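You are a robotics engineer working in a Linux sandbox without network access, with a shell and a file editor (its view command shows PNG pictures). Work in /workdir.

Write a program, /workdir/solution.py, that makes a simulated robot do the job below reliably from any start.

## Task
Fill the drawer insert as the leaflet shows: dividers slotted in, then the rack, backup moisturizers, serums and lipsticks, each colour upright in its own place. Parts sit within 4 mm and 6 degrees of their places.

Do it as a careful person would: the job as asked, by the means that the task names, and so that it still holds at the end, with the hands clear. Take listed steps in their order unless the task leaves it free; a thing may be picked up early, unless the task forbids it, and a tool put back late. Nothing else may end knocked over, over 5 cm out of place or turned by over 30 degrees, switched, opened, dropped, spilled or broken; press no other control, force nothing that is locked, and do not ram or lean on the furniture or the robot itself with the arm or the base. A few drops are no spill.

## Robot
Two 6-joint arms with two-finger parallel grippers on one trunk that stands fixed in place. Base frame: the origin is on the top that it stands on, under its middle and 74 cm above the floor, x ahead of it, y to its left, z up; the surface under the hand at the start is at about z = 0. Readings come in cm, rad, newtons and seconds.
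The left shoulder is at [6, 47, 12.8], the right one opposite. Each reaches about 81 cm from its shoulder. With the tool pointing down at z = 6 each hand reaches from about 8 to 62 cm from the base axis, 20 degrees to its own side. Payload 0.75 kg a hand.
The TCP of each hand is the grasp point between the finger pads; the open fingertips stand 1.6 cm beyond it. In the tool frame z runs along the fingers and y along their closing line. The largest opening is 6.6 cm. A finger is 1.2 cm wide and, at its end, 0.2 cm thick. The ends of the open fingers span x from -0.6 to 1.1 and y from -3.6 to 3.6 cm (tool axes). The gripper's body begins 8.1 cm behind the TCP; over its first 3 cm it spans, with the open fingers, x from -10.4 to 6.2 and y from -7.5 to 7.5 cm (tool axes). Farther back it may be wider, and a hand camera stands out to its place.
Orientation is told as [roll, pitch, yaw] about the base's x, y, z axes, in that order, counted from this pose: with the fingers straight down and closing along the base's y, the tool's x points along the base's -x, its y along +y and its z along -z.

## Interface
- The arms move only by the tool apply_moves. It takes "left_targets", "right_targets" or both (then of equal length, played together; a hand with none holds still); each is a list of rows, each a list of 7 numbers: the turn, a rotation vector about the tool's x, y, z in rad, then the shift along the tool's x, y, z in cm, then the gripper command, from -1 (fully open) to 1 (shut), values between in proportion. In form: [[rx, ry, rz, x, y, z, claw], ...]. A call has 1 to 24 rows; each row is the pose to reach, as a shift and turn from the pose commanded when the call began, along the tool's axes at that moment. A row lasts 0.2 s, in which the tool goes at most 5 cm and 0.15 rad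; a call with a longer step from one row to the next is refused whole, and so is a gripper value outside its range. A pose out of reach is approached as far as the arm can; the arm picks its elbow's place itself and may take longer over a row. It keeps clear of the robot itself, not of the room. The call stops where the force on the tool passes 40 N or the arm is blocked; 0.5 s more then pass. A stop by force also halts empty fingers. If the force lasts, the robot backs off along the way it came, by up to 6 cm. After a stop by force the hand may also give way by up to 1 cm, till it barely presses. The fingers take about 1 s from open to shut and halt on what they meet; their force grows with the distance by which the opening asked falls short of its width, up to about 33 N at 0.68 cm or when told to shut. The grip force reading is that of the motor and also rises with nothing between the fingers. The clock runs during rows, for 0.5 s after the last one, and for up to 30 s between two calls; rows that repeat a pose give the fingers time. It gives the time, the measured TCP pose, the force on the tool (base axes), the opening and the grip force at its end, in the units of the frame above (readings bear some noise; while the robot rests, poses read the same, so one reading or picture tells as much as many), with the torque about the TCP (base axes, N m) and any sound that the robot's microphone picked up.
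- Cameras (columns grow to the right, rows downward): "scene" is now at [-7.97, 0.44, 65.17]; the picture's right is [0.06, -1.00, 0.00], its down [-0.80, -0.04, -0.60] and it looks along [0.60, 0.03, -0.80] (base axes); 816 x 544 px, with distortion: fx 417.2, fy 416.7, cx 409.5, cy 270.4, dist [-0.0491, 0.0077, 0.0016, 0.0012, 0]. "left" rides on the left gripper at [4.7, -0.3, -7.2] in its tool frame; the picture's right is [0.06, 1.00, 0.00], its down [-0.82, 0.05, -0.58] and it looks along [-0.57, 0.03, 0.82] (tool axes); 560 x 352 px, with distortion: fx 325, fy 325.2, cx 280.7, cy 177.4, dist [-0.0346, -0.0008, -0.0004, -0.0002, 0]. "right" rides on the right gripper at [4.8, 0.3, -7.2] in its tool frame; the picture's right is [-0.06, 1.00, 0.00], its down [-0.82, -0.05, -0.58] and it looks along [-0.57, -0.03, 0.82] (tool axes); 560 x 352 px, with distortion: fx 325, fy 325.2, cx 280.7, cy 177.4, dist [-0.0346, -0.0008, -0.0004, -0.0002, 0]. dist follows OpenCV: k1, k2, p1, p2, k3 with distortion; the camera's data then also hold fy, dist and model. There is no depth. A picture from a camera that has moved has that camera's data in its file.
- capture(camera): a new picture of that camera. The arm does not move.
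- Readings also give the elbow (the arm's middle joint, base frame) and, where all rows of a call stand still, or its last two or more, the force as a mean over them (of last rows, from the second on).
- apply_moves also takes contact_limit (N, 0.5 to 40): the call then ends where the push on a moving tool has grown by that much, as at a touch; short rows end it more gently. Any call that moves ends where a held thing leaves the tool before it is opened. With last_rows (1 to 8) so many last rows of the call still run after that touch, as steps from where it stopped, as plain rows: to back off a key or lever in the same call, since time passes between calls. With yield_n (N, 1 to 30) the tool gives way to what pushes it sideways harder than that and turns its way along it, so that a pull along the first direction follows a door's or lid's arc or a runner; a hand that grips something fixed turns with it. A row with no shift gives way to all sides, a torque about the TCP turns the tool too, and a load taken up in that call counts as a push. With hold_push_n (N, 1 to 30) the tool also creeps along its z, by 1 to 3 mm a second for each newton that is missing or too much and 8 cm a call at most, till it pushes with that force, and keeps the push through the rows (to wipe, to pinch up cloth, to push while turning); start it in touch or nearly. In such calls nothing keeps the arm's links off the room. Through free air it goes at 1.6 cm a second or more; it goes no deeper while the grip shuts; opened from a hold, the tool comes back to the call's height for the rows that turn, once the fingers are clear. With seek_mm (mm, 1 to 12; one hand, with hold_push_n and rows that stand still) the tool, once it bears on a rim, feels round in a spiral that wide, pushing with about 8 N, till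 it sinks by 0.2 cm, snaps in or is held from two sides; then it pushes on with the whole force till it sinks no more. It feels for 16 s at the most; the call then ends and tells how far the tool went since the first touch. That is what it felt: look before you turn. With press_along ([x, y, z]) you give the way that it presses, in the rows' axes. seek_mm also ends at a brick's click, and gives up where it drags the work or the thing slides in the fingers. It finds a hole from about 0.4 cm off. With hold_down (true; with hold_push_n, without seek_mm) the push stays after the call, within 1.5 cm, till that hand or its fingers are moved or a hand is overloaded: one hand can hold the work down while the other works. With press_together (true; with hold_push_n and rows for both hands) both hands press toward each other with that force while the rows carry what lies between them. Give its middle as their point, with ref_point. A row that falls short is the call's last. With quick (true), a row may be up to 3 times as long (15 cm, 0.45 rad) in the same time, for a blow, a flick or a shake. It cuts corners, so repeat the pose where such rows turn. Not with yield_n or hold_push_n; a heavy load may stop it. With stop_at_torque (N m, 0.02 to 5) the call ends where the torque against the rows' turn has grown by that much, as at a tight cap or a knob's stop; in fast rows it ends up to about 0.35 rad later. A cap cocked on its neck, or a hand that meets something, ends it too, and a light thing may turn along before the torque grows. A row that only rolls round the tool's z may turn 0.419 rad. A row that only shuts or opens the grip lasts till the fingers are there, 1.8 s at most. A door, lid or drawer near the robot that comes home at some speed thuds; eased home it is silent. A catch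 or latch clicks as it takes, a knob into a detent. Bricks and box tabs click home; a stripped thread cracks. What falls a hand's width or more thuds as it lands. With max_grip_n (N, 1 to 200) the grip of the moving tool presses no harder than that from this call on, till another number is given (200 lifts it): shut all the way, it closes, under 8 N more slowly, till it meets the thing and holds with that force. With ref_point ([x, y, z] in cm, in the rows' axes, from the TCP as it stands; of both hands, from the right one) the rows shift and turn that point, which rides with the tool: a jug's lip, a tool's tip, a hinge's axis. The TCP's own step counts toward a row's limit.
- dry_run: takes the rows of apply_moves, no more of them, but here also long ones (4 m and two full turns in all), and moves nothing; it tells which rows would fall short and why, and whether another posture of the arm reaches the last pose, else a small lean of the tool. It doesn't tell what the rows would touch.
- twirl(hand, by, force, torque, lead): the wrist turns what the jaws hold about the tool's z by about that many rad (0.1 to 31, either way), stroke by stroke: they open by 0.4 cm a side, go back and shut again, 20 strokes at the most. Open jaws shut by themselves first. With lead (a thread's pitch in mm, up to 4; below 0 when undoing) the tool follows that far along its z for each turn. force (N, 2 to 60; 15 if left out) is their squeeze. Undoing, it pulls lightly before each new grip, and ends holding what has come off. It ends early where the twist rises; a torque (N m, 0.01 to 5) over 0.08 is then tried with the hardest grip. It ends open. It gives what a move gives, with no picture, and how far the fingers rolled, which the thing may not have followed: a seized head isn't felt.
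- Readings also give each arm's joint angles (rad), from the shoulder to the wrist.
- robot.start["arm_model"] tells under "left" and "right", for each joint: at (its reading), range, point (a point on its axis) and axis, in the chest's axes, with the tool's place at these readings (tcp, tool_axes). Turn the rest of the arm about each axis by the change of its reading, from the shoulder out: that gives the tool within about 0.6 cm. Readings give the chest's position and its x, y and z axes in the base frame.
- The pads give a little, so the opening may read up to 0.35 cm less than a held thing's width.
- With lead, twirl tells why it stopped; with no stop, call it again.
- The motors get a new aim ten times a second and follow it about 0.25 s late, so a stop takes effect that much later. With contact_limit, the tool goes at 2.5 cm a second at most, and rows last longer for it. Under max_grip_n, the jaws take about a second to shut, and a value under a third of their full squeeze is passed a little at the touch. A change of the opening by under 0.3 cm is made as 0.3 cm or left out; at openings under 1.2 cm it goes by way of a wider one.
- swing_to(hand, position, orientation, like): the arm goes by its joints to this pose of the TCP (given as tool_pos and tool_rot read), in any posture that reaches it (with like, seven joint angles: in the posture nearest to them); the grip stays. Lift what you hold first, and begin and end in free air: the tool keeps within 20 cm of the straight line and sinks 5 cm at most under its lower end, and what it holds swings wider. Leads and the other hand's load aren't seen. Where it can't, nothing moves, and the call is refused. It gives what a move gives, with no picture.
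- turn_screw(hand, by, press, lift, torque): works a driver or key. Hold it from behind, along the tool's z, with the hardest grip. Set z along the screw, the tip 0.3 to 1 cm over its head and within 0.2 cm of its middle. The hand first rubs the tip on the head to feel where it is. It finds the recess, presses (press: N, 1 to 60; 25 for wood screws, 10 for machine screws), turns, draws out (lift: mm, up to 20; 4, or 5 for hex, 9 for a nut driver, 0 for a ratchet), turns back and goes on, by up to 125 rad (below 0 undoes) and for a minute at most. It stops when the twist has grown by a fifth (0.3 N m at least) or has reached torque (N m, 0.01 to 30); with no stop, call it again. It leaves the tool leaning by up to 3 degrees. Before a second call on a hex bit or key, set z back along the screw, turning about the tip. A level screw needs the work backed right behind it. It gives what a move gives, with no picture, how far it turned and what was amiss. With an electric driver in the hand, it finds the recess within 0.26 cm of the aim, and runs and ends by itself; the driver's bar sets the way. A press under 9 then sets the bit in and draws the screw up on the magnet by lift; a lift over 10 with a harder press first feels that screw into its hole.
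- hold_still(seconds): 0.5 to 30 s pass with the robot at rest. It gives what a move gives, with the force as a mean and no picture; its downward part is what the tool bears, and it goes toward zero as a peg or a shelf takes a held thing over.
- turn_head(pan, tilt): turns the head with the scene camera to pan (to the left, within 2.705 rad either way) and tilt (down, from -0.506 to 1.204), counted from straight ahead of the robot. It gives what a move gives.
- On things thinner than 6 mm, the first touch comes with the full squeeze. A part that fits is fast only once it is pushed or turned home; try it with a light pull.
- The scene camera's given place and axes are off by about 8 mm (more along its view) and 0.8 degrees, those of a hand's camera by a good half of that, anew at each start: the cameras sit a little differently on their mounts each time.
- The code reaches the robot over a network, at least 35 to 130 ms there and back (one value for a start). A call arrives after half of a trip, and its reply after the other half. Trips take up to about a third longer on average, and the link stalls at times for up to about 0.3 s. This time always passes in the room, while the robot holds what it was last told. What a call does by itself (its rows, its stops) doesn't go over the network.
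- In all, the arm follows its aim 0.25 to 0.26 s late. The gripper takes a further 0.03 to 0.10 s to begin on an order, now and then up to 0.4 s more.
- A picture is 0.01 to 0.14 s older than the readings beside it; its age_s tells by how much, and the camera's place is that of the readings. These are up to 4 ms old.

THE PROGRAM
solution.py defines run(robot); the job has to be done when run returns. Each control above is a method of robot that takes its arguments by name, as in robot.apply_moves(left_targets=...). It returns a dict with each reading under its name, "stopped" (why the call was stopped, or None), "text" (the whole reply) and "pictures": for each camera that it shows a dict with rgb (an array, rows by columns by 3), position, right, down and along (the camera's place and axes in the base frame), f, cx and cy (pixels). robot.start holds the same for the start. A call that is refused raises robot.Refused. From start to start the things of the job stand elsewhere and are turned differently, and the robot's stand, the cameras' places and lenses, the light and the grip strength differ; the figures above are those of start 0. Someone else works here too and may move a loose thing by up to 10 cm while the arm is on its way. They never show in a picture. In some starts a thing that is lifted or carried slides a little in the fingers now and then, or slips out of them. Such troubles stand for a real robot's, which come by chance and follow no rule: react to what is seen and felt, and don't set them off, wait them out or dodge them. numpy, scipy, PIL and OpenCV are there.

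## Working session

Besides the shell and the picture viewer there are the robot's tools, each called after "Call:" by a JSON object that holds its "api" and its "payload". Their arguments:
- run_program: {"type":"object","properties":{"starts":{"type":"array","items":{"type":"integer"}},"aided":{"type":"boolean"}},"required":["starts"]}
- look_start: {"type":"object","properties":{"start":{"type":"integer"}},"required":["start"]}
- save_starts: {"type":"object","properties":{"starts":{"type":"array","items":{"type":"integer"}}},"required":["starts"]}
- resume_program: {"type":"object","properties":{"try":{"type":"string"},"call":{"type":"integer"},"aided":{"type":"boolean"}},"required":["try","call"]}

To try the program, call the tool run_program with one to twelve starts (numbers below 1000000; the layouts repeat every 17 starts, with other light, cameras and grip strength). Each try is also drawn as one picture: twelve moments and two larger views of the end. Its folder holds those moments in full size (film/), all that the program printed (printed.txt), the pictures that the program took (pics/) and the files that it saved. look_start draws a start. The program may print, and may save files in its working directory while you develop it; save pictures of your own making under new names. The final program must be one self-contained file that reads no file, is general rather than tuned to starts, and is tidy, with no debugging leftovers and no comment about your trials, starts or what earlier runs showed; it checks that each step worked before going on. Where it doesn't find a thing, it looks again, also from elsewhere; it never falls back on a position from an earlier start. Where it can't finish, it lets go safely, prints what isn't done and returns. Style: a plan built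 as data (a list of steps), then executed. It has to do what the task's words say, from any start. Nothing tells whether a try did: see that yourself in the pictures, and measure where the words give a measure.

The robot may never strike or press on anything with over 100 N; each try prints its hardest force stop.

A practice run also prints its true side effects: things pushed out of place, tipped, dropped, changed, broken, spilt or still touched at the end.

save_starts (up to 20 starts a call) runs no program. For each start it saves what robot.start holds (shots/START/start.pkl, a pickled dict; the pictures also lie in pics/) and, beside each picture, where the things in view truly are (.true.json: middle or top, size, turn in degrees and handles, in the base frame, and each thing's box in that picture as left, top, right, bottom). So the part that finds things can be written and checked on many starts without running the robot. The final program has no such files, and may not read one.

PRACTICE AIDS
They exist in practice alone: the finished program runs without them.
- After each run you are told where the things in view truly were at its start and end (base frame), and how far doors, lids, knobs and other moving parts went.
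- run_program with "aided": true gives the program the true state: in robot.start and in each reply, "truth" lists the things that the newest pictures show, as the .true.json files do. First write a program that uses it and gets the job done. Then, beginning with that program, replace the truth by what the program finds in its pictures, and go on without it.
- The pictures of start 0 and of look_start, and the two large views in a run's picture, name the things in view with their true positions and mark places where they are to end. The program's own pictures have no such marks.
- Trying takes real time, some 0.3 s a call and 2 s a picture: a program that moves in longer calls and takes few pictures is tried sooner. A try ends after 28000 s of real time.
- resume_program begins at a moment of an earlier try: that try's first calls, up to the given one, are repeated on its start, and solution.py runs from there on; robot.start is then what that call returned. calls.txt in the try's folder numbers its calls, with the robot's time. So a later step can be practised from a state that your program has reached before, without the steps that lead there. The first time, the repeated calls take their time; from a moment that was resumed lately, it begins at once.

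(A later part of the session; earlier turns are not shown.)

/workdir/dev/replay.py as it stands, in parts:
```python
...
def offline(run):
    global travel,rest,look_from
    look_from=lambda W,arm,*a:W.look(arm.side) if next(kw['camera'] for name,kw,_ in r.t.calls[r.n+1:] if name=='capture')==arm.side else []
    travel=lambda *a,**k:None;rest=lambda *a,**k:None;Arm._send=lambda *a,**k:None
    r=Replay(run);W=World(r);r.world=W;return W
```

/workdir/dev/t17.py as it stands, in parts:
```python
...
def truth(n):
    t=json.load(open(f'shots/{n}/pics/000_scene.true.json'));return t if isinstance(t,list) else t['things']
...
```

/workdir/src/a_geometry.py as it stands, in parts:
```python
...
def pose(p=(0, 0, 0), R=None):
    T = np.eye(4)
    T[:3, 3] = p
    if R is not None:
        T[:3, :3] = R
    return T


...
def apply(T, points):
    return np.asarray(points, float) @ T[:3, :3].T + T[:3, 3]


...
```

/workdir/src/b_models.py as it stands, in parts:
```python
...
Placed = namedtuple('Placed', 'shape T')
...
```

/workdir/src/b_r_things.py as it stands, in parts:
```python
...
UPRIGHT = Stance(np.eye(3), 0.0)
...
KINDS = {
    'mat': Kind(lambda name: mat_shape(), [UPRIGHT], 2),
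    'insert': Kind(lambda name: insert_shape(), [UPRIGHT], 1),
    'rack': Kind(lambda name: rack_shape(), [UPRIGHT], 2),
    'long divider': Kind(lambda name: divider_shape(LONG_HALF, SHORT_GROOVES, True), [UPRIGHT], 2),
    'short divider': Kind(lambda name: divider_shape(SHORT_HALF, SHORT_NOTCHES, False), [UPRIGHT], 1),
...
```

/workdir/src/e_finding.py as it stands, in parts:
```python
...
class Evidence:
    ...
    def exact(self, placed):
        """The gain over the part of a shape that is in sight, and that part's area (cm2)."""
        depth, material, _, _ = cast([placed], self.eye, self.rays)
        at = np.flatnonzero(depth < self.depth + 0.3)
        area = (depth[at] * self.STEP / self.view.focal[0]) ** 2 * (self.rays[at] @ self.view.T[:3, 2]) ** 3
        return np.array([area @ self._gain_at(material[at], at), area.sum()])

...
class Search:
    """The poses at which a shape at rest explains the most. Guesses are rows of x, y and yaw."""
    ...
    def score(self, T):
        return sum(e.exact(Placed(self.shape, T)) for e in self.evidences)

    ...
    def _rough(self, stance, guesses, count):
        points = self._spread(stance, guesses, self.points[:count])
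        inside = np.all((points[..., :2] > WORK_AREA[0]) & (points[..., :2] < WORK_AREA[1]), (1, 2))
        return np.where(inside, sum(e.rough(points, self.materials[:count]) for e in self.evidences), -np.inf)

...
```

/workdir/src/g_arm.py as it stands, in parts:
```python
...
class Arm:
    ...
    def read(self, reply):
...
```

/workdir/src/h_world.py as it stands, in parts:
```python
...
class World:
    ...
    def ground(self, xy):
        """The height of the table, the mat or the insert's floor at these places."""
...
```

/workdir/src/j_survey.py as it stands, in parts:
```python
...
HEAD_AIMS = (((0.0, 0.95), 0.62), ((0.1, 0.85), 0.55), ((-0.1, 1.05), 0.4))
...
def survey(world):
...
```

```bash
cd /workdir && cat src/l_a_watching.py src/l_b_skills.py
```

```text
# ----------------------------------------------------------------------------
# Watching the work
# ----------------------------------------------------------------------------

STIRRED = spread((0.12, 0.12, 0.02), (0.002, 0.002, 0.008))
SLID = spread((0.06, 0.01, 0.06), (0.004, 0.015, 0.002))
SLIPPED = spread((0.4, 0.02, 0.6), (0.01, 0.12, 0.005))
WATCH_POSTS = list(product((27.0, 34.0), (0.5, 0.8, 1.1), (-1.2, -0.8, -0.4, 0.0, 0.4)))


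def corners(thing):
    """The corners of a thing's underside, or two points of its axis if it is round."""
    if not KINDS[thing.kind].turns:
        return np.array([0 * UP, 0.5 * thing.shape.high[2] * UP])
    return np.array(list(product(*zip(thing.shape.low[:2], thing.shape.high[:2]), [0.0])))


class Lookout:
    """Judges from where the other hand best sees a held thing against the base that it goes into."""

    def __init__(self, world, worker, tool, base):
        self.world, self.worker, self.watcher = world, worker, world.other(worker)
        self.held, self.base = Placed(worker.load.shape, tool @ worker.load.local), Placed(base.shape, base.T)
        self.scene = [Placed(t.shape, t.T) for t in world.known([worker.load])] + [self.held] + worker.parts(worker.solve(tool))
        self.known = np.linalg.inv(spread(0.3, 0.03)) + self._information(worker.side, tool @ worker.camera.local, self.scene)

    def _information(self, camera, T, scene):
        view, parts = View(self.world.robot.start['pictures'][camera], Placed(None, T)), []
        for placed in (self.held, self.base):
            J = Edges(view, placed, scene, 8.0).slopes()[0] @ lever(placed.T[:3, 3] - self.held.T[:3, 3])
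            parts.append(J.T @ J * 30 / (30 + len(J)) + 1e-4 * np.eye(6))
        return parts[0] @ np.linalg.solve(sum(parts), parts[1])

    def doubt(self, q):
        """How uncertain the thing's corners are with the watcher at these joints."""
        scene, camera = self.scene + self.watcher.parts(q), self.watcher.tool_at(q) @ self.watcher.camera.local
        cov = np.linalg.inv(self.known + self._information(self.watcher.side, camera, scene)
                            + self._information('scene', self.world.head.T, scene))
        levers = [lever(self.held.T[:3, :3] @ corner)[:3] for corner in corners(self.worker.load)]
        return np.sqrt(max(np.trace(L @ cov @ L.T) for L in levers))

    def take_post(self, corridor, enough):
        """Moves the watcher to a better post, clear of the worker's corridor, unless it sees well enough."""
        world, watcher, now = self.world, self.watcher, self.doubt(self.watcher.q)
        note('POST', 'now', now, enough)  #DBG
        if now < enough:
            return
        target, taken = apply(self.held.T, self.held.shape.middle), Sweep(self.worker, corridor)
        posts = [q for distance, tilt, turn in WATCH_POSTS
                 for q in islice(viewpoints(world, watcher, target, distance, tilt, turn * watcher.sign), 1)]
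        posts = sorted(((self.doubt(q), q) for q in posts if taken.distance(watcher, [q]) > ARM_GAP), key=lambda post: post[0])
        note('POST', np.array([p[0] for p in posts]))  #DBG
        for doubt, q in posts[:4]:
            if doubt < 0.85 * now:
                path = route(world, watcher, q)
                if Sweep(self.worker, [self.worker.q]).distance(watcher, path) > ARM_GAP:
                    return watcher.follow(path)
# ----------------------------------------------------------------------------
# Picking up and setting down
# ----------------------------------------------------------------------------

HOVER, BRINK = 5.0, 2.4


def stray(points, T, goal):
    """How far points of a thing are from where they are at the goal: across at most, and each in height."""
    miss = apply(T, points) - apply(goal, points)
    return np.linalg.norm(miss[:, :2], axis=1).max(), miss[:, 2]


def settle(arm, tool, points, bound, learns=(0.8, 0.5, 0.4, 0.3, 0.3)):
    """Brings the tool to a pose, again and again until these points of it are within a bound. Tells if it had to move."""
    for count, learn in enumerate(learns):
        across, heights = stray(points, arm.tool.T, tool)
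        note('SETTLE', across, np.abs(heights).max(), (1000 * arm.sag).round())  #DBG
        if across < bound * (1 + 0.1 * count) and np.abs(heights).max() < 0.15 + bound:
            break
        arm.approach(tool, learn)
    return count > 0


def check_before_grasp(world, arm, thing, doubt):
    """Raises Trouble unless the thing, and all else, is about where it is believed to be."""
    views = world.look(arm.side, 'scene')
    guesses = [(thing.T, doubt), (thing.T, spread((0.5, 0.5, 0.1), min(0.1, 0.5 / thing.shape.radius)))]
    thing.doubted = world.weigh(views, thing, nearby(world, thing), guesses) < 1.2 * LEAST_SUPPORT
    report(world, 'hover', thing)  #DBG
    world.review(views[1:])


def grips(arm, thing):
    """Whether the fingers are as far apart as the thing is wide."""
    return max(0.15, GRIPS[thing.kind].width - 0.45) < arm.gap < GRIPS[thing.kind].width + 0.15


def pick(world, move, thing):
    arm, grip, tips = move.arm, GRIPS[thing.kind], TIP[None, :3, 3]
    thing.put(move.start)
    q = arm.solve(thing.T @ move.grasp)
    rise = max(HOVER, TALLEST - apply(thing.T @ move.grasp, tips)[0, 2])
    try:
        travel(world, arm, raised(arm, q, rise), [raised(arm, q, HOVER), q + RUN_UP, q])
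        check_before_grasp(world, arm, thing, STIRRED)
        if Planner(world, thing).crowding(thing.T @ move.grasp) == np.inf:
            raise Trouble(f'there is no room to grasp the {thing.name} so')
        arm.set_gap(grip.opening)
        settle(arm, shifted(thing.T @ move.grasp, BRINK * UP), tips, 0.15)
        check_before_grasp(world, arm, thing, 0.1 * STIRRED)
        settle(arm, shifted(thing.T @ move.grasp, BRINK * UP), tips, 0.2)
        arm.follow(arm.line(thing.T @ move.grasp, 0.6))
    except OutOfReach:
        world.barred.append((arm, thing.T @ move.grasp))
        raise
    note('REACHED', offset(arm.tool.T, thing.T @ move.grasp))  #DBG
    arm.set_gap(0.0)
    note('GRIPPED', thing.name, arm.gap, offset(arm.tool.T, thing.T @ move.grasp))  #DBG
    if not grips(arm, thing):
        thing.doubted = True
        arm.set_gap(grip.opening)
        raise Trouble(f'the fingers missed the {thing.name}')
    take_hold(world, arm, thing, move.grasp)
    arm.lift(LIFT)


def take_hold(world, arm, thing, grasp):
    """The fingers have drawn the thing into their middle and turned it square to them."""
    thing.attach(arm.tool)
    arm.load = thing
    spot = apply(inverse(thing.local), TIP[:3, 3]) * [1.0, 0.0, 1.0]
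    thing.loosen(spread((0.04, 0.3, 0.04), (0.05, 0.01, 0.05)))
    square = offset(pose(R=grasp[:3, :3].T), thing.local)
    J = np.zeros((3, len(world.beliefs.cov)))
    J[:, thing.slot] = lever(thing.local[:3, :3] @ spot)[[1, 3, 5]]
    world.beliefs.observe(J, np.array([-apply(thing.local, spot)[1], square[3], square[5]]), np.diag([0.04, 0.012, 0.008]) ** 2)


def slips(thing):
    """Guesses of how a held thing may have slid down, and swung about the line between the fingers."""
    tool = thing.parent.T
    pivot = apply(tool, TIP[:3, 3])
    return [(pose(pivot - fall * UP, rot_exp(swing * tool[:3, 1])) @ shifted(thing.T, -pivot), 0.5 * SLIPPED)
            for fall, swing in product((0.4, 1.2), (-0.25, 0.0, 0.25))]


# Heights over the entry: where a thing is lined up, and how far it is pressed to find the mouth.
POISE, PRESS = 0.5, -0.7
# The aims of one try after another, along the thing and across it, counted towards the arm's shoulder.
SEARCH = np.array([(0.0, 0.0), (0.0, 0.04), (0.0, 0.12), (0.0, -0.1), (0.12, 0.04), (-0.12, 0.04)])
CENTRED = 0.17
# How well a thing is lined up, and how widely it is wriggled on its way in.
Fitting = namedtuple('Fitting', 'bound wriggle')
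FITTINGS = {'long divider': Fitting(0.08, 0.1), 'short divider': Fitting(0.07, 0.15), 'rack': Fitting(0.08, 0.1),
            'lipstick': Fitting(0.1, 0.08), 'jar': Fitting(0.12, 0.0), 'serum': Fitting(0.12, 0.0)}


class Placing:
    """Sets the thing that an arm holds into a place."""

    def __init__(self, world, arm, place):
        self.world, self.arm, self.place, self.thing = world, arm, place, arm.load
        self.grip, self.fitting = GRIPS[self.thing.kind], FITTINGS[self.thing.kind] if place.entry else Fitting(0.4, 0.0)

    def tool(self, height, aside=(0.0, 0.0)):
        """The tool's pose with the thing so high over the entry."""
        return self.place.at(self.place.entry + height) @ pose((*aside, 0.0)) @ inverse(self.thing.local)

    def views(self):
        return self.world.look(self.arm.side, self.world.other(self.arm).side, 'scene')

    def look(self, doubt, touched=False):
        """Returns how high the thing's corners are above their seat."""
        world, thing, base = self.world, self.thing, self.place.base
        if not grips(self.arm, thing):
            raise Trouble(f'the {thing.name} is no longer in the fingers')
        if touched and self.place.entry:
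            base.loosen(STIRRED)
        views, others = self.views(), nearby(world, thing)
        world.weigh(views, thing, others, [(thing.T, doubt), (thing.T, SLIPPED)])
        if any(len(each) >= 20 and each.mean() < 1.2 * LEAST_SUPPORT for each in (world.support([view], thing) for view in views[:2])):
            world.weigh(views, thing, others, [(thing.T, doubt)] + slips(thing))
        report(world, 'down' if touched else 'above', thing, base, self.place.seat)  #DBG
        if self.place.entry and world.support(views, base).mean() < 0.8 * LEAST_SUPPORT:
            base.doubted = True
            raise Trouble(f'the {base.name} is not where it was')
        return stray(corners(thing), thing.T, self.place.at(0.0))[1]

    def check_room(self):
        """Raises Trouble if the thing sits so in the fingers that the hand can't set it in."""
        tools = [self.tool(POISE), self.tool(self.grip.drop - self.place.entry)]
        if not (all(reachable(self.world, self.arm, self.arm.solve(T), 0.02) for T in tools)
                and Obstacles(self.world).clearance(apply(tools[1], hand_skin(self.arm.gap))) > 0.08):
            raise Trouble(f'the {self.thing.name} has shifted too far in the fingers')

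    def slide(self, tool, wriggle):
        self.arm.follow(self.arm.wriggle(tool, wriggle) if wriggle else self.arm.line(tool, 0.4))
        note('DOWN', offset(self.arm.tool.T, tool), self.arm.force)  #DBG
        return self.look(9 * SLID, True).max()

    def line_up(self, aside):
        self.check_room()
        points = apply(self.thing.local, corners(self.thing))
        if settle(self.arm, self.tool(POISE, aside), points, self.fitting.bound) and self.place.entry:
            self.look(0.3 * SLID)
            settle(self.arm, self.tool(POISE, aside), points, self.fitting.bound, (0.3,) * 5)

    def enter(self, aside):
        """One try at getting it in. Tells whether it is down on its seat."""
        entry, drop, wriggle = self.place.entry, self.grip.drop, self.fitting.wriggle
        self.line_up(aside)
        if entry and self.slide(self.tool(PRESS, aside), wriggle) > entry - 0.35:
            return False
        return any(self.slide(self.tool(drop - entry - 0.05), share * wriggle) < drop + 0.35 for share in (0.6, 1.0))

    def centre(self):
        """Where no walls guide the thing, sets it down again by as much as it has missed the middle."""
        aside, down = np.zeros(2), self.grip.drop - self.place.entry - 0.05
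        for _ in range(2):
            miss = (inverse(self.place.at(0.0)) @ self.thing.T)[:2, 3]
            if norm(miss) > CENTRED:
                aside -= 0.8 * miss
                note('CENTRE', miss)  #DBG
                self.arm.follow(self.arm.line(self.tool(down + 1.5, aside), 0.6))
                self.slide(self.tool(down, aside), 0.0)

    def carry(self):
        arm, above = self.arm, self.arm.solve(self.tool(1.6))
        corridor = [raised(arm, above, 3.0), above, arm.solve(self.tool(-self.place.entry))]
        travel(self.world, arm, above, corridor)
        if self.place.entry:
            Lookout(self.world, arm, self.tool(0.0), self.place.base).take_post(corridor, 0.5 * self.fitting.bound)
        self.look(SLID)

    def let_go(self):
        world, arm, thing = self.world, self.arm, self.thing
        arm.set_gap(self.grip.opening)
        arm.load = None
        thing.attach(self.place.base)
        arm.lift(LIFT + 1.0)
        arm.set_gap(FULL_GAP)
        seated = pose(np.r_[thing.T[:2, 3], self.place.at(0.0)[2, 3]], self.place.at(0.0)[:3, :3])
        guesses = [(seated, spread((0.15, 0.15, 0.08), 0.01)), (thing.T, spread(0.3, min(0.08, 0.3 / thing.shape.radius)))]
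        thing.doubted = world.weigh(self.views(), thing, nearby(world, thing), guesses) < LEAST_SUPPORT
        report(world, 'left', thing, self.place.base, self.place.seat)  #DBG
        if thing.doubted:
            raise Trouble(f'the {thing.name} did not stay as it was put')

    def run(self):
        try:
            self.carry()
        except OutOfReach:
            self.world.barred.append((self.arm, self.tool(-self.place.entry)))
            raise
        towards = np.sign(apply(inverse(self.place.at(0.0)), SHOULDERS[self.arm.side])[:2])
        for aside in SEARCH * towards:
            if self.enter(aside):
                if self.place.entry and not self.fitting.wriggle:
                    self.centre()
                return self.let_go()
            note('AGAIN')  #DBG
            self.check_room()
            self.arm.follow(self.arm.line(self.tool(1.2), 0.8))
            self.look(4 * SLID, True)
        raise Trouble(f'the {self.thing.name} does not go in')


def transfer(world, thing, move):
    pick(world, move, thing)
    Placing(world, move.arm, move.place).run()


SHOVE, SHOVE_START = 2.6, 2.0


def shove_insert(world, thing):
    """Draws the insert away from a thing, with the fingers against the inside of the opposite wall."""
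    insert, planner = world.insert, Planner(world, thing)
    beside = apply(inverse(insert.T), thing.middle)[:2]
    axis = int(np.argmax(np.abs(beside) - OUTER))
    way, along = -np.sign(beside[axis]) * np.eye(3)[axis], np.eye(3)[1 - axis]
    push = unit(insert.T[:3, :3] @ way * [1, 1, 0])
    choices = []
    for arm, aside, lean in product(world.arms.values(), (0.0, 3.0, -3.0), LEANS):
        spot = apply(insert.T, way * (INNER[axis] - SHOVE_START) + aside * along + (FLOOR + 1.2) * UP)
        tool = outward(arm, spot, lean) @ pose(-TIP[:3, 3])
        end = shifted(tool, (SHOVE_START + SHOVE - 0.7) * push)
        choices.append((abs(aside) + planner.strain(arm, tool) + planner.strain(arm, end) + planner.crowding(tool), arm, tool, end))
    cost, arm, tool, end = min(choices, key=lambda choice: choice[0])
    if cost == np.inf:
        raise Trouble('neither hand can move the insert')
    travel(world, arm, raised(arm, arm.solve(tool), HOVER), [arm.solve(tool), arm.solve(end)])
    arm.set_gap(0.0)
    arm.follow(arm.line(tool, 0.6))
    insert.doubted = True
    arm.follow(arm.line(end, 0.3))
    arm.follow(arm.line(shifted(end, -push), 0.5))
    insert.put(pose(np.r_[(insert.T[:3, 3] + SHOVE * push)[:2], MAT_HEIGHT], rot_z(heading(insert.T[:3, 0]))))
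    insert.loosen(spread((0.4, 0.4, 0.05), (0.003, 0.003, 0.03)))
```

```bash
cd /workdir && cat dev/x_all.py dev/debug.py dev/build.py dev/t22.py dev/all22.sh; python3 dev/build.py dev/x_all.py; wc solution.py
```

```text
_survey=survey
def survey(world):
    if _RESUME: revive(world,_RESUME[0])
    else: _survey(world);print('missing',[t.name for t in world.things.values() if not t.found])
_carry_out=carry_out
def carry_out(world,plan):
    for step in plan: is_done(world,step)
    _carry_out(world,plan)
import pickle as _pickle, time as _time
_LOG=[None];_REC=[None];_RESUME=[]
def note(*a):
    if _LOG[0] is None: _LOG[0]=open('notes.txt','w')
    with np.printoptions(precision=3,suppress=True,linewidth=250):
        print(f'[{_REC[0].n}]',*[round(float(x),3) if isinstance(x,float) else x for x in a if not(isinstance(x,str) and '_tool_pos' in x)],file=_LOG[0],flush=True)
_TRUE_NAMES={'insert':'drawer insert','jar':'backup moisturizer','serum':'face serum','rack':'lipstick rack'}
def true_of(thing):
    c=[t for t in _REC[0].truth if t['name']==_TRUE_NAMES.get(thing.kind,thing.kind)]
    t=min(c,key=lambda t:norm(t['centre']-thing.middle),default=None)
    return t if t and norm(t['centre']-thing.middle)<2.5 else None
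def report(world,label,thing,base=None,seat=None):
    out=[]
    if base is not None:
        d=offset(inverse(base.T)@thing.T,seat);out+=['off seat',d[:3].round(2),np.degrees(d[3:]).round(1),'sd',np.sqrt(np.diag(world.beliefs.doubt(thing,base)))[:3].round(2)]
    t,i=true_of(thing),true_of(world.insert)
    if t and i:
        out+=['belief-truth',(thing.middle-world.insert.middle-np.array(t['centre'])+i['centre']).round(2),'true',t['centre'],t['yaw'],t['tilt'],'insert',i['centre'],i['yaw']]
    note('REPORT',label,thing.name,*out)
def snapshot(world):
    F=world.beliefs.frames;ix=lambda f:None if f is None else F.index(f)
    return dict(cov=world.beliefs.cov.copy(),frames=[(ix(f.parent),f.local) for f in F],shots=[ix(f) for f in world.shots],
        things={n:{k:v for k,v in vars(t).items() if k not in('beliefs','parent','shape','local','slot','placed')} for n,t in world.things.items()},
        arms={s:(a.q,a.sag,a.aim,a.claw,a.gap,ix(a.load),None) for s,a in world.arms.items()},room=world.room,unexplored=world.unexplored,random=_pickle.dumps(world.random))
def revive(world,s):
    F=world.beliefs.frames;fr=lambda i:None if i is None else F[i]
    world.beliefs.cov=s['cov'].copy()
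    for f,(p,l) in zip(F,s['frames']): f.parent,f.local=fr(p),l
    world.shots=[F[i] for i in s['shots']]
    for n,v in s['things'].items(): vars(world.things[n]).update(v,placed=None)
    for k,a in world.arms.items(): a.joints.q,a.sag,a.aim,a.claw,a.gap,l,_=s['arms'][k];a.load=fr(l)
    world.room,world.unexplored,world.random=s['room'],s['unexplored'],_pickle.loads(s['random'])
def checkpoint(world,label):
    note('CHECKPOINT',label,'cpu',_time.process_time())
    if _REC[0].f: _pickle.dump(snapshot(world),open(f'ck_{_REC[0].n}.pkl','wb'))
class Recorder:
    def __init__(s,robot):
        s.r=robot;s.Refused=robot.Refused;s.start=robot.start;s.f=open('replies.pkl','wb');s.n=0;s.truth=[]
        if not _RESUME: s.keep('start',{},robot.start)
        else:
            for c in _RESUME[1]: _pickle.dump(c,s.f)
            s.n=len(_RESUME[1])-1;s.start=dict(_RESUME[1][0][2])
            s.start['pictures']={c:dict(p,rgb=np.zeros((544,816,3) if c=='scene' else (352,560,3),np.uint8)) for c,p in s.start['pictures'].items()}
    def keep(s,name,kw,reply):
        r=dict(reply);r['pictures']={c:{k:v for k,v in p.items() if k!='rgb'} for c,p in (reply.get('pictures') or {}).items()}
        if r.get('truth') and 'scene' in r['pictures']: s.truth=r['truth']['things'] if isinstance(r['truth'],dict) else r['truth']
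        _pickle.dump((name,kw,r),s.f);s.f.flush()
    def __getattr__(s,name):
        def call(**kw):
            s.n+=1
            try: reply=getattr(s.r,name)(**kw)
            except s.Refused as e:
                s.keep(name,kw,dict(refused=str(e)));raise
            s.keep(name,kw,reply);return reply
        return call
_run=run
def run(robot):
    _REC[0]=Recorder(robot)
    _run(_REC[0])
"""build.py [final | experiment.py]"""
import glob,sys,ast
s=''.join(open(f).read().rstrip('\n')+'\n\n\n' for f in sorted(glob.glob('/workdir/src/*.py'))).rstrip('\n')+'\n'
if sys.argv[1:]==['final']: s=''.join(l for l in s.splitlines(True) if not l.rstrip().endswith('#DBG'))
else: s+=''.join('\n'+open(f).read() for f in sys.argv[1:])+'\n'+open('/workdir/dev/debug.py').read()
ast.parse(s);open('/workdir/solution.py','w').write(s);print(len(s.splitlines()),'lines')
exec(open('/workdir/dev/replay.py').read())
HEAD_AIMS=(((0,.95),0.),);ims=[];search=lambda *a:None;Arm.can_follow=lambda *a:True
for run in sys.argv[1:]:
    n=int(run.split('start')[1])%17;log.clear();t=time.time()
    W=offline(run);kept=[]
    L=World.look
    def look(s,*c):
        v=L(s,*c);kept.extend(v);return v
    World.look=look
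    survey(W);World.look=L
    print(run[4:],round(time.time()-t),(W.insert.middle-truth(n)[0]['centre']).round(1),*[f'{l[2]:.2f}/{l[4]:.0f}' for l in log if l[0]=='CALIBRATE'],*[f'B{l[2]:.2f}' for l in log if l[0]=='BEARINGS'],*[f'L{l[1][0]:.1f},{norm(l[1][1:]):.3f}' for l in log if l[0]=='LEVEL'],'|',' | '.join(compare(W,n)))
    open(f'/tmp/log_{run}','w').write(''.join(' '.join(str(round(x,2) if isinstance(x,float) else x) for x in l)+'\n' for l in log))
    if len(sys.argv)==2:
        vs=[v for v in kept if v.camera!='scene'];vs=vs[6:9]+vs[15:18]
        tile([render(v,W.scene(v),gamma=.7) for v in vs],3,'v/a.png');cv2.imwrite('v/b.png',render(kept[-1],W.scene(kept[-1]),gamma=.7))
export OMP_NUM_THREADS=1; cd /workdir
(python3 -u dev/t22.py 010_start{2,1} 009_start{18,19,20,22,23,24,26} 008_start{0,8} 013_start0 > /tmp/o1 2>&1 &  python3 -u dev/t22.py 009_start{29,21,30,32} 008_start{10,11,14,16} 015_start{42,45,49} >/tmp/o2 2>&1; wait; cat /tmp/o1 /tmp/o2)
2613 lines
  2613  14794 126372 solution.py
```

```bash
cd /workdir && cat src/h_world.py && cat dev/t34.py dev/replay.py
```

```text
# ----------------------------------------------------------------------------
# The world as the robot believes it to be
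# ----------------------------------------------------------------------------

HEAD_DOUBT = spread(0.9, 0.013)
SHOT_DOUBT = spread(0.025, 0.001)
SHOTS_KEPT, SEARCH_ROUNDS = 20, 4
# The support of a thing's edges below which it is taken not to be there, and above which it surely is.
LEAST_SUPPORT, GOOD_SUPPORT = 0.33, 0.5

Match = namedtuple('Match', 'sound merit support T beliefs')


class Thing(Frame):
    def __init__(self, beliefs, name, kind):
        super().__init__(beliefs, shape=KINDS[kind].build(name))
        self.name, self.kind, self.found, self.placed = name, kind, False, None
        self.doubted, self.least_support = False, LEAST_SUPPORT

    @property
    def middle(self):
        return apply(self.T, self.shape.middle)

    def put(self, T):
        """Takes another pose, with the same doubt."""
        self.local = squared(self.local @ inverse(self.T) @ T)


class World:
    def __init__(self, robot):
        self.robot, self.beliefs, self.random = robot, Beliefs(), np.random.default_rng(0)
        self.arms = {side: Arm(robot, self.beliefs, side) for side in SHOULDERS}
        self.things = {name: Thing(self.beliefs, name, kind) for name, kind in INVENTORY}
        self.mat, self.insert, self.rack = (self.things[name] for name in ('mat', 'insert', 'rack'))
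        self.head, self.unexplored, self.room = Frame(self.beliefs), True, pose((36.0, 0.0, 0.0))
        self.shots, self.barred = [Frame(self.beliefs) for _ in range(SHOTS_KEPT)], []

    def forget(self, beliefs):
        self.beliefs.restore(beliefs)
        for thing in self.things.values():
            thing.found = thing.doubted = False

    def other(self, arm):
        return next(other for other in self.arms.values() if other is not arm)

    def known(self, without=()):
        return [thing for thing in self.things.values() if thing.found and thing not in without]

    def resting(self, without=()):
        return self.known([self.mat, *without, *(arm.load for arm in self.arms.values())])

    def of_kind(self, kind):
        return [thing for thing in self.things.values() if thing.kind == kind]

    def skins(self, without=()):
        """Points all over the things that rest on the table or the mat."""
        return np.concatenate([apply(t.T, t.shape.skin(0.25)) for t in self.resting(without)] + [[(0.0, 0.0, -9.0)]])

    def ground(self, xy):
        """The height of the table, the mat or the insert's floor at these places."""
        level = np.zeros(len(xy))
        for thing, half, height in ((self.mat, MAT_HALF, MAT_HEIGHT), (self.insert, INNER, FLOOR)):
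            if thing.found:
                T = thing.T
                level[np.all(np.abs((xy - T[:2, 3]) @ T[:2, :2]) < half, 1)] = T[2, 3] + height
        return level

    @property
    def wall(self):
        return self.room[1, 3] + WALL

    def fixtures(self):
        return [Placed(shape, self.room) for shape in FURNITURE] + [Placed(shape, pose()) for shape in FEET]

    def aim_head(self, pan, tilt):
        self.robot.turn_head(pan=pan, tilt=tilt)
        self.robot.hold_still(seconds=0.5)
        self.head.reset(told_pose(self.robot.capture(camera='scene')['pictures']['scene']), HEAD_DOUBT)

    def look(self, *cameras):
        views = []
        for camera in cameras:
            picture = self.robot.capture(camera=camera)['pictures'][camera]
            note('PIC', camera, '-')  #DBG
            self.shots.append(self.shots.pop(0))
            self.shots[-1].reset(pose(), SHOT_DOUBT, self.arms[camera].camera if camera in self.arms else self.head)
            views.append(View(picture, self.shots[-1], camera, {side: (arm.q, arm.gap) for side, arm in self.arms.items()}))
        return views

    def scene(self, view, without=()):
        """The placed shapes that a view shows: the things first."""
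        shapes = [Placed(thing.shape, thing.T) for thing in self.known(without)]
        shapes += [Placed(TABLE, self.room)] + self.fixtures()
        for side, (q, gap) in view.postures.items():
            arm = self.arms[side]
            tool = view.T @ inverse(arm.camera.local) if side == view.camera else arm.tool_at(q)
            shapes += arm_parts(side, q + arm.joints.local, tool, gap)
        return shapes

    def fit(self, views, things, rounds=3, tries=1):
        """Fits things to views; of several tries the best is kept."""
        pairs, before, results = list(product(views, things)), self.beliefs.save(), []
        for seed in range(tries):
            self.beliefs.restore(before)
            fit = Fit(self.beliefs, pairs, self.scene, rounds, seed)
            results.append((fit.support()[0], fit, self.beliefs.save()))
        _, fit, after = max(results, key=lambda result: result[0])
        self.beliefs.restore(after)
        return fit

    def weigh(self, views, thing, others, guesses):
        """Fits a thing from each guess (pose, doubt) and keeps the first, unless another is clearly better.

        Returns the support of its edges."""
        before, results = self.beliefs.save(), []
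        for T, doubt in guesses:
            self.beliefs.restore(before)
            thing.put(T)
            thing.loosen(doubt)
            fit = self.fit(views, dict.fromkeys([thing, *others]))
            support, count = fit.support(thing)
            note('WATCH', thing.name, '/'.join('%.2f(%d)' % fit.support(thing, v) for v in views), 'all %.2f' % fit.support()[0], 'moved', norm(fit.moved))  #DBG
            results.append(((support - 0.3 - 0.03 * bool(results)) * count, support, self.beliefs.save()))
        _, support, after = max(results, key=lambda result: result[0])
        self.beliefs.restore(after if support > 0.7 * LEAST_SUPPORT else before)
        return support

    def support(self, views, thing, step=3.0):
        """For points on a thing's visible edges, how well the views bear them out where the thing is believed to be."""
        each = [np.zeros(0)]
        for edges in (Edges(view, thing, self.scene(view), step) for view in views):
            if len(edges):
                edges.search(4)
                each.append(edges.support())
        return np.concatenate(each)

    def review(self, views):
        """Raises Trouble if a loose thing is in plain sight but not where it is believed to be."""
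        for thing in self.resting():
            each = [] if thing.placed or thing.kind in HOLDERS else self.support(views, thing)
            if len(each) >= 20 and each.mean() < thing.least_support:
                note('ASTRAY', thing.name, each.mean(), len(each))  #DBG
                thing.doubted, thing.least_support = True, 0.6 * each.mean()
        if any(thing.doubted for thing in self.things.values()):
            raise Trouble('not in sight where it was: ' + ', '.join(t.name for t in self.things.values() if t.doubted))

    def check_way_round(self, thing, views):
        """Turns a thing end for end, if its edges fit better so."""
        as_it_is, merits = thing.local, []
        choices = [as_it_is, as_it_is @ pose(R=rot_z(np.pi))]
        for thing.local in choices:
            merits.append(np.sum(self.support(views, thing, 1.0) - 0.45))
        note('SEARCH', 'WAY', thing.name, np.round(merits, 1))  #DBG
        thing.local = choices[int(np.argmax(merits))]

    def _rest_doubt(self, thing, T, propped):
        """How far a thing may be from a guess: if it lies level, or if it is propped up."""
        corners, size = apply(T, thing.shape.skin(2.0))[:, :2], thing.shape.radius
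        yaw, tilt = min(0.25, 0.8 / size), min(0.25, 0.4 * (1 + propped) / size)
        if propped or np.ptp(self.ground(np.r_[corners + 0.4, corners - 0.4])) > 0.1:
            doubt = spread(0.4, (tilt, tilt, yaw))
        else:
            doubt = spread((0.4, 0.4, 0.03), (0.004, 0.004, yaw))
        if thing.kind == 'rack' and not propped:
            doubt[:3, :3] += np.outer(T[:3, 0], T[:3, 0]) * (0.3 * HOLE_PITCH) ** 2
        return doubt

    def fit_mat(self, views, T):
        """The mat's edges are rounded, so they aren't allowed to correct the cameras."""
        before, self.mat.found = self.beliefs.save(), True
        self.mat.reset(T, spread((0.8, 2.5, 0.0), (0.0, 0.0, 0.02)))
        support = self.fit(views, [self.mat], 4).support()[0]
        T = self.mat.T
        self.beliefs.restore(before)
        self.mat.reset(T, spread(0.0, 0.0))
        self.mat.found, self.room = support > 0.15, pose(T[:3, 3])
        note('SEARCH', 'mat', T[:2, 3], support)  #DBG

    def _search_holder(self, holder, views, evidences):
        """A holder is easiest to find together with its dividers, as long as none has been taken out."""
        filled = not any(thing.placed for thing in self.of_kind(HOLDERS[holder.kind].holds))
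        bare, holder.shape = holder.shape, holder_shape(HOLDERS[holder.kind], filled)
        self._search(holder, views, evidences)
        holder.shape = bare

    def _free_slots(self, thing):
        slots = [self.things[name].T @ pose((0, y, 0)) for name, holder in HOLDERS.items()
                 if holder.holds == thing.kind and self.things[name].found for y in holder.slots]
        return [T for T in slots if all(norm(other.T[:3, 3] - T[:3, 3]) > 1.5 for other in self.of_kind(thing.kind) if other.found)]

    def _search(self, thing, views, evidences):
        """Looks for one thing. Of the likely poses, the one whose colours and edges fit best is taken."""
        search = Search(thing.shape, KINDS[thing.kind], evidences, self.ground, self.random)
        before, results, taken = self.beliefs.save(), [], cKDTree(self.skins([thing]))

        def attempt(T, propped=False, expected=False):
            self.beliefs.restore(before)
            doubt = self._rest_doubt(thing, T, propped)
            thing.reset(T, doubt)
            support, count = self.fit(views, [thing], tries=3 if thing in (self.insert, self.rack) else 1).support()
            thing.unpin(T, doubt)
            gain, area = search.score(thing.T)
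            if np.mean(taken.query(apply(thing.T, thing.shape.skin(1.0)), distance_upper_bound=0.4)[0] < 0.4) > 0.4:
                support = gain = 0.0
            elif expected and norm(offset(thing.T, T)[:3]) < 0.8:
                gain = max(gain, 0.2 * area)
            rate = gain / max(area, 1.0)
            merit = 0.3 * gain + (support - 0.3) * count * np.clip(0.4 + 3 * rate, 0.2, 1.0)
            sound = count >= 12 and rate > 0.02 and support + 0.25 * min(rate, 1.0) > 0.6 or count >= 100 and support > 0.75
            note('ATTEMPT', thing.name, apply(T, thing.shape.middle), thing.middle, thing.T[2, 2], heading(thing.T[:3, 0] + thing.T[:3, 2]), support, count, rate, merit)  #DBG
            results.append(Match(sound, merit - propped * (0.04 * abs(merit) + 6), support, thing.T, self.beliefs.save()))
            results.sort(key=lambda match: -match.merit - 6 * match.sound)

        thing.found = True
        for T in self._free_slots(thing):
            attempt(T, expected=True)
        for _ in range(SEARCH_ROUNDS):
            least = 0.5 * search.score(search.poses[0])[0]
            likely = search.poses[:1] + [T for T in search.poses[1:4] if search.score(T)[0] >= least]
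            for T in likely:
                attempt(T)
            for T in search.twins(results[0].T):
                attempt(T)
            if least <= 0 or results[0].sound and results[0].support > GOOD_SUPPORT:
                break
            search.dismiss(likely)
        T = results[0].T
        if thing is self.insert:
            results.clear()
        if not results or results[0].support < 0.55:
            attempt(T, propped=True)
        best = results[0]
        thing.found, thing.doubted = best.sound, best.sound and best.support < GOOD_SUPPORT
        self.beliefs.restore(best.beliefs if thing.found else before)
        note('SEARCH', thing.name, thing.found, thing.middle, f'tilt {np.degrees(angle_between(thing.T[:3, 2], UP)):.0f} sup {best.support:.2f}', np.round([r[1] for r in results]))  #DBG

    def find(self, things, views):
        """Looks for things all over the table. Returns those that weren't found."""
        for thing in things:
            thing.found, thing.placed, thing.least_support = False, None, LEAST_SUPPORT
        evidences = None
        for thing in things:
            evidences = evidences or [Evidence(view, self.scene(view)) for view in views]
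            if thing is self.mat:
                self.fit_mat(views, Search(thing.shape, KINDS['mat'], evidences, self.ground, self.random).poses[0])
            elif thing.kind in HOLDERS:
                self._search_holder(thing, views, evidences)
            else:
                self._search(thing, views, evidences)
            if thing in (self.mat, self.insert):
                evidences = None
            elif thing.found:
                for evidence in evidences:
                    evidence.add(Placed(thing.shape, thing.T))
        return [thing for thing in things if not thing.found]
"""t34.py RUN 'thing' : gain maps in the survey's views just before its search"""
exec(open('/workdir/dev/replay.py').read())
search=lambda *a:None;Arm.can_follow=lambda *a:True;HEAD_AIMS=(((0,.95),0.),)
W=offline(sys.argv[1]);name=sys.argv[2];S=World._search
class Stop(Exception): pass
def _s(s,thing,views,ev):
    if thing.name==name and len(views)>1: s.vs=views;s.ev=ev;raise Stop
    S(s,thing,views,ev)
World._search=_s
try: survey(W)
except Stop: pass
ims=[]
for e in W.ev:
    g=e.gain(MATERIAL[name]).reshape(e.grid);im=draw(e.view,[],1,False,gamma=.7).astype(float);g=cv2.resize(g,im.shape[1::-1],interpolation=cv2.INTER_NEAREST)
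    a=np.clip(g/2.5,0,1)[...,None]*.7;im=(im*(1-a)+a*np.array([255,0,255])).astype(np.uint8)
    ims.append(im[150:502,240:800] if e.view.camera=='scene' and len(sys.argv)<4 else im[150:502,20:580] if e.view.camera=='scene' else im[::-1,::-1])
tile([ims[i] for i in ((3,4,5,6) if len(sys.argv)<4 else (0,1,2,6))],2,sys.argv[1][4:]+'.png')
exec(open('/workdir/dev/t18.py').read())
class Replay:
    """feeds the pictures of a try, in order, to a world that doesn't move"""
    def __init__(s,run):
        s.t=Try(run);s.n=0;s.start=s.t.reply(0);s.world=None
    def capture(s,camera):
        while True:
            s.n+=1;name,kw,r=s.t.calls[s.n]
            if name=='apply_moves' and 'refused' not in r:
                for side in SHOULDERS:
                    if side+'_targets' in kw: s.world.arms[side].read(r)
            if name=='capture' and kw['camera']==camera: return s.t.reply(s.n)
    def __getattr__(s,name): return lambda **kw:None
def offline(run):
    global travel,rest,look_from
    look_from=lambda W,arm,*a:W.look(arm.side) if next(kw['camera'] for name,kw,_ in r.t.calls[r.n+1:] if name=='capture')==arm.side else []
    travel=lambda *a,**k:None;rest=lambda *a,**k:None;Arm._send=lambda *a,**k:None
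    r=Replay(run);W=World(r);r.world=W;return W
```

```bash
cd /workdir && export OMP_NUM_THREADS=1 && cat > dev/t36.py <<'E'
"""t36.py RUN 'thing' x y z : rough/exact scores per view around a true upright pose"""
exec(open('/workdir/dev/replay.py').read())
search=lambda *a:None;Arm.can_follow=lambda *a:True;HEAD_AIMS=(((0,.95),0.),)
W=offline(sys.argv[1]);name=sys.argv[2];S=World._search
class Stop(Exception): pass
def _s(s,thing,views,ev):
    if thing.name==name and len(views)>1: s.vs=views;s.ev=ev;raise Stop
    S(s,thing,views,ev)
World._search=_s
try: survey(W)
except Stop: pass
th=W.things[name];se=Search(th.shape,KINDS[th.kind],W.ev,W.ground,W.random)
n=int(sys.argv[1].split('start')[1])%17
print([(t['name'],t['centre'],t['tilt']) for t in truth(n) if abs(t['centre'][0]-float(sys.argv[3]))<2 and abs(t['centre'][1]-float(sys.argv[4]))<2], W.insert.middle-truth(n)[0]['centre'])
for T in se.poses[:4]: print('cand',apply(T,th.shape.middle).round(1),T[2,2].round(1),se.score(T).round(1))
x,y=map(float,sys.argv[3:5])
for dx in (-1,-.5,0,.5,1):
  for dy in (-1,-.5,0,.5,1):
    T=pose((x+dx,y+dy,W.ground(np.array([[x+dx,y+dy]]))[0]))
    print(dx,dy,se.score(T).round(1),np.array([e.exact(Placed(th.shape,T))[0] for e in W.ev]).round(1),se._rough(UPRIGHT,np.array([[x+dx,y+dy,0]]),300).round(2))
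E
(python3 dev/t36.py 009_start18 'yellow serum' 46.4 47 > /tmp/a1 2>&1 & python3 dev/t36.py 008_start11 'brown serum' 21.5 28.1 > /tmp/a2 2>&1; wait; cat /tmp/a1 /tmp/a2); grep -n WORK_AREA src/*.py
```

```text
[('face serum', [46.4, 47.0, 5.4], 0)] [-0.229 -0.127 -0.052]
cand [45.5 46.4  2.7] 0.0 [25.4 42. ]
cand [46.6 47.2  2.7] 0.0 [ 4.6 42.1]
cand [44.9 46.2  5.4] 1.0 [ 4.3 38.4]
cand [61.  24.1  4.5] 1.0 [0. 0.]
-1 -1 [10.9 38.8] [0.  2.8 0.  0.  0.  0.  8.1] [1.85]
-1 -0.5 [20.3 39.1] [ 0.  10.6  0.   0.   0.   0.   9.7] [2.3]
-1 0 [15.6 39. ] [0.  9.9 0.  0.  0.  0.  5.6] [1.74]
-1 0.5 [ 3.1 39.2] [0.  3.  0.  0.  0.  0.  0.1] [0.7]
-1 1 [-13.8  39.3] [ 0.  -6.   0.   0.   0.   0.  -7.8] [-0.3]
-0.5 -1 [11.  38.6] [0.  4.6 0.  0.  0.  0.  6.5] [1.17]
-0.5 -0.5 [30.1 39.1] [ 0.  16.2  0.   0.   0.   0.  13.9] [1.79]
-0.5 0 [30.5 39.4] [ 0.  18.2  0.   0.   0.   0.  12.2] [1.59]
-0.5 0.5 [15.3 39.7] [0.  9.4 0.  0.  0.  0.  5.8] [0.69]
-0.5 1 [ 0.3 39.4] [ 0.   0.7  0.   0.   0.   0.  -0.4] [-0.41]
0 -1 [ 6.7 38.8] [0.  4.7 0.  0.  0.  0.  2. ] [0.26]
0 -0.5 [27.3 39.2] [ 0.  16.5  0.   0.   0.   0.  10.8] [0.97]
0 0 [42.4 39.3] [ 0.  25.5  0.   0.   0.   0.  16.9] [1.15]
0 0.5 [28.2 39.4] [ 0.  15.9  0.   0.   0.   0.  12.3] [0.65]
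0 1 [11.1 39.5] [0.  5.2 0.  0.  0.  0.  5.9] [-0.34]
0.5 -1 [ 0.  39.2] [ 0.   3.1  0.   0.   0.   0.  -3.1] [-0.66]
0.5 -0.5 [18.7 39.2] [ 0.  13.8  0.   0.   0.   0.   4.9] [0.11]
0.5 0 [34.6 39.1] [ 0.  23.3  0.   0.   0.   0.  11.3] [0.63]
0.5 0.5 [33.3 39. ] [ 0.  19.7  0.   0.   0.   0.  13.6] [0.3]
0.5 1 [18.2 39.2] [0.  9.5 0.  0.  0.  0.  8.8] [-0.31]
1 -1 [-9.7 39.6] [ 0.   0.   0.   0.   0.   0.  -9.7] [-1.39]
1 -0.5 [ 5.7 39.5] [ 0.   8.2  0.   0.   0.   0.  -2.5] [-0.68]
1 0 [19.2 39.2] [ 0.  15.7  0.   0.   0.   0.   3.5] [-0.03]
1 0.5 [26.9 39.3] [ 0.  19.6  0.   0.   0.   0.   7.3] [-0.01]
1 1 [19.9 39.1] [ 0.  11.2  0.   0.   0.   0.   8.7] [-0.38]
[('face serum', [21.5, 28.1, 5.4], 0)] [-0.257  0.277 -0.131]
cand [20.9 28.3  5.4] 1.0 [ 6.7 56.6]
cand [33.8 47.   5.4] 1.0 [-19.9  34.3]
cand [ 28.9 -14.4   5.4] 1.0 [-53.5  64.8]
cand [20.5 27.8  2.7] 0.0 [-54.9  74. ]
-1 -1 [-12.3  55.2] [ -2.5  -5.6 -10.7   0.    0.    0.    6.4] [-1.17]
-1 -0.5 [-3.2 55.1] [ 0.2 -5.6 -8.2  0.   0.   0.  10.5] [0.22]
-1 0 [-6.1 54.4] [-2.1 -5.9 -5.4  0.   0.   0.   7.4] [0.32]
-1 0.5 [-21.4  54.6] [-6.7 -9.2 -7.2  0.   0.   0.   1.7] [-0.56]
-1 1 [-35.7  54.3] [-11.  -11.8  -9.8   0.    0.    0.   -3.1] [-1.94]
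-0.5 -1 [-10.5  57.8] [-5.5 -3.9 -7.2  0.   0.   0.   6.1] [-1.66]
-0.5 -0.5 [ 8.8 57.3] [-1.3 -3.4 -3.5  0.   0.   0.  17. ] [-0.52]
-0.5 0 [17.2 57.1] [ 0.5 -4.2  1.2  0.   0.   0.  19.7] [0.37]
-0.5 0.5 [-0.2 57.1] [-2.6 -8.7 -1.1  0.   0.   0.  12.2] [-0.13]
-0.5 1 [-22.6  56.7] [ -7.6 -12.6  -6.1   0.    0.    0.    3.7] [-1.4]
0 -1 [-17.9  59.7] [-9.8 -5.8 -5.9  0.   0.   0.   3.5] [-2.67]
0 -0.5 [ 5.5 59.8] [-4.2 -4.2  0.1  0.   0.   0.  13.7] [-1.57]
0 0 [27.6 59.1] [ 0.6 -4.5  7.7  0.   0.   0.  23.8] [-0.25]
0 0.5 [13.3 59.2] [ 0.1 -8.3  2.6  0.   0.   0.  18.9] [0.15]
0 1 [-13.4  58.7] [ -4.3 -13.2  -4.4   0.    0.    0.    8.5] [-1.37]
0.5 -1 [-30.   60.9] [-14.2 -10.   -5.4   0.    0.    0.   -0.4] [-3.95]
0.5 -0.5 [-9.7 60.7] [-8.1 -8.8 -0.8  0.   0.   0.   8. ] [-2.84]
0.5 0 [ 9.5 60.3] [-2.6 -9.4  6.   0.   0.   0.  15.4] [-1.36]
0.5 0.5 [ 4.3 60.1] [ -1.7 -11.5   0.6   0.    0.    0.   16.9] [-0.73]
0.5 1 [-12.   59.7] [ -4.3 -14.6  -4.4   0.    0.    0.   11.3] [-1.42]
1 -1 [-43.8  61.7] [-17.6 -13.6  -7.3   0.    0.    0.   -5.3] [-4.82]
1 -0.5 [-29.8  61.7] [-13.  -13.6  -4.1   0.    0.    0.    0.9] [-3.76]
1 0 [-16.9  61.1] [ -9.  -13.9   0.6   0.    0.    0.    5.5] [-3.14]
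1 0.5 [-12.9  60.9] [ -6.  -14.7  -2.3   0.    0.    0.   10. ] [-2.24]
1 1 [-18.3  60.5] [ -7.5 -15.9  -4.7   0.    0.    0.    9.7] [-2.22]
src/b_parts.py:76:WORK_AREA = np.array([[1.0, -70.0], [64.0, 66.0]])
src/e_finding.py:153:        inside = np.all((points[..., :2] > WORK_AREA[0]) & (points[..., :2] < WORK_AREA[1]), (1, 2))
```

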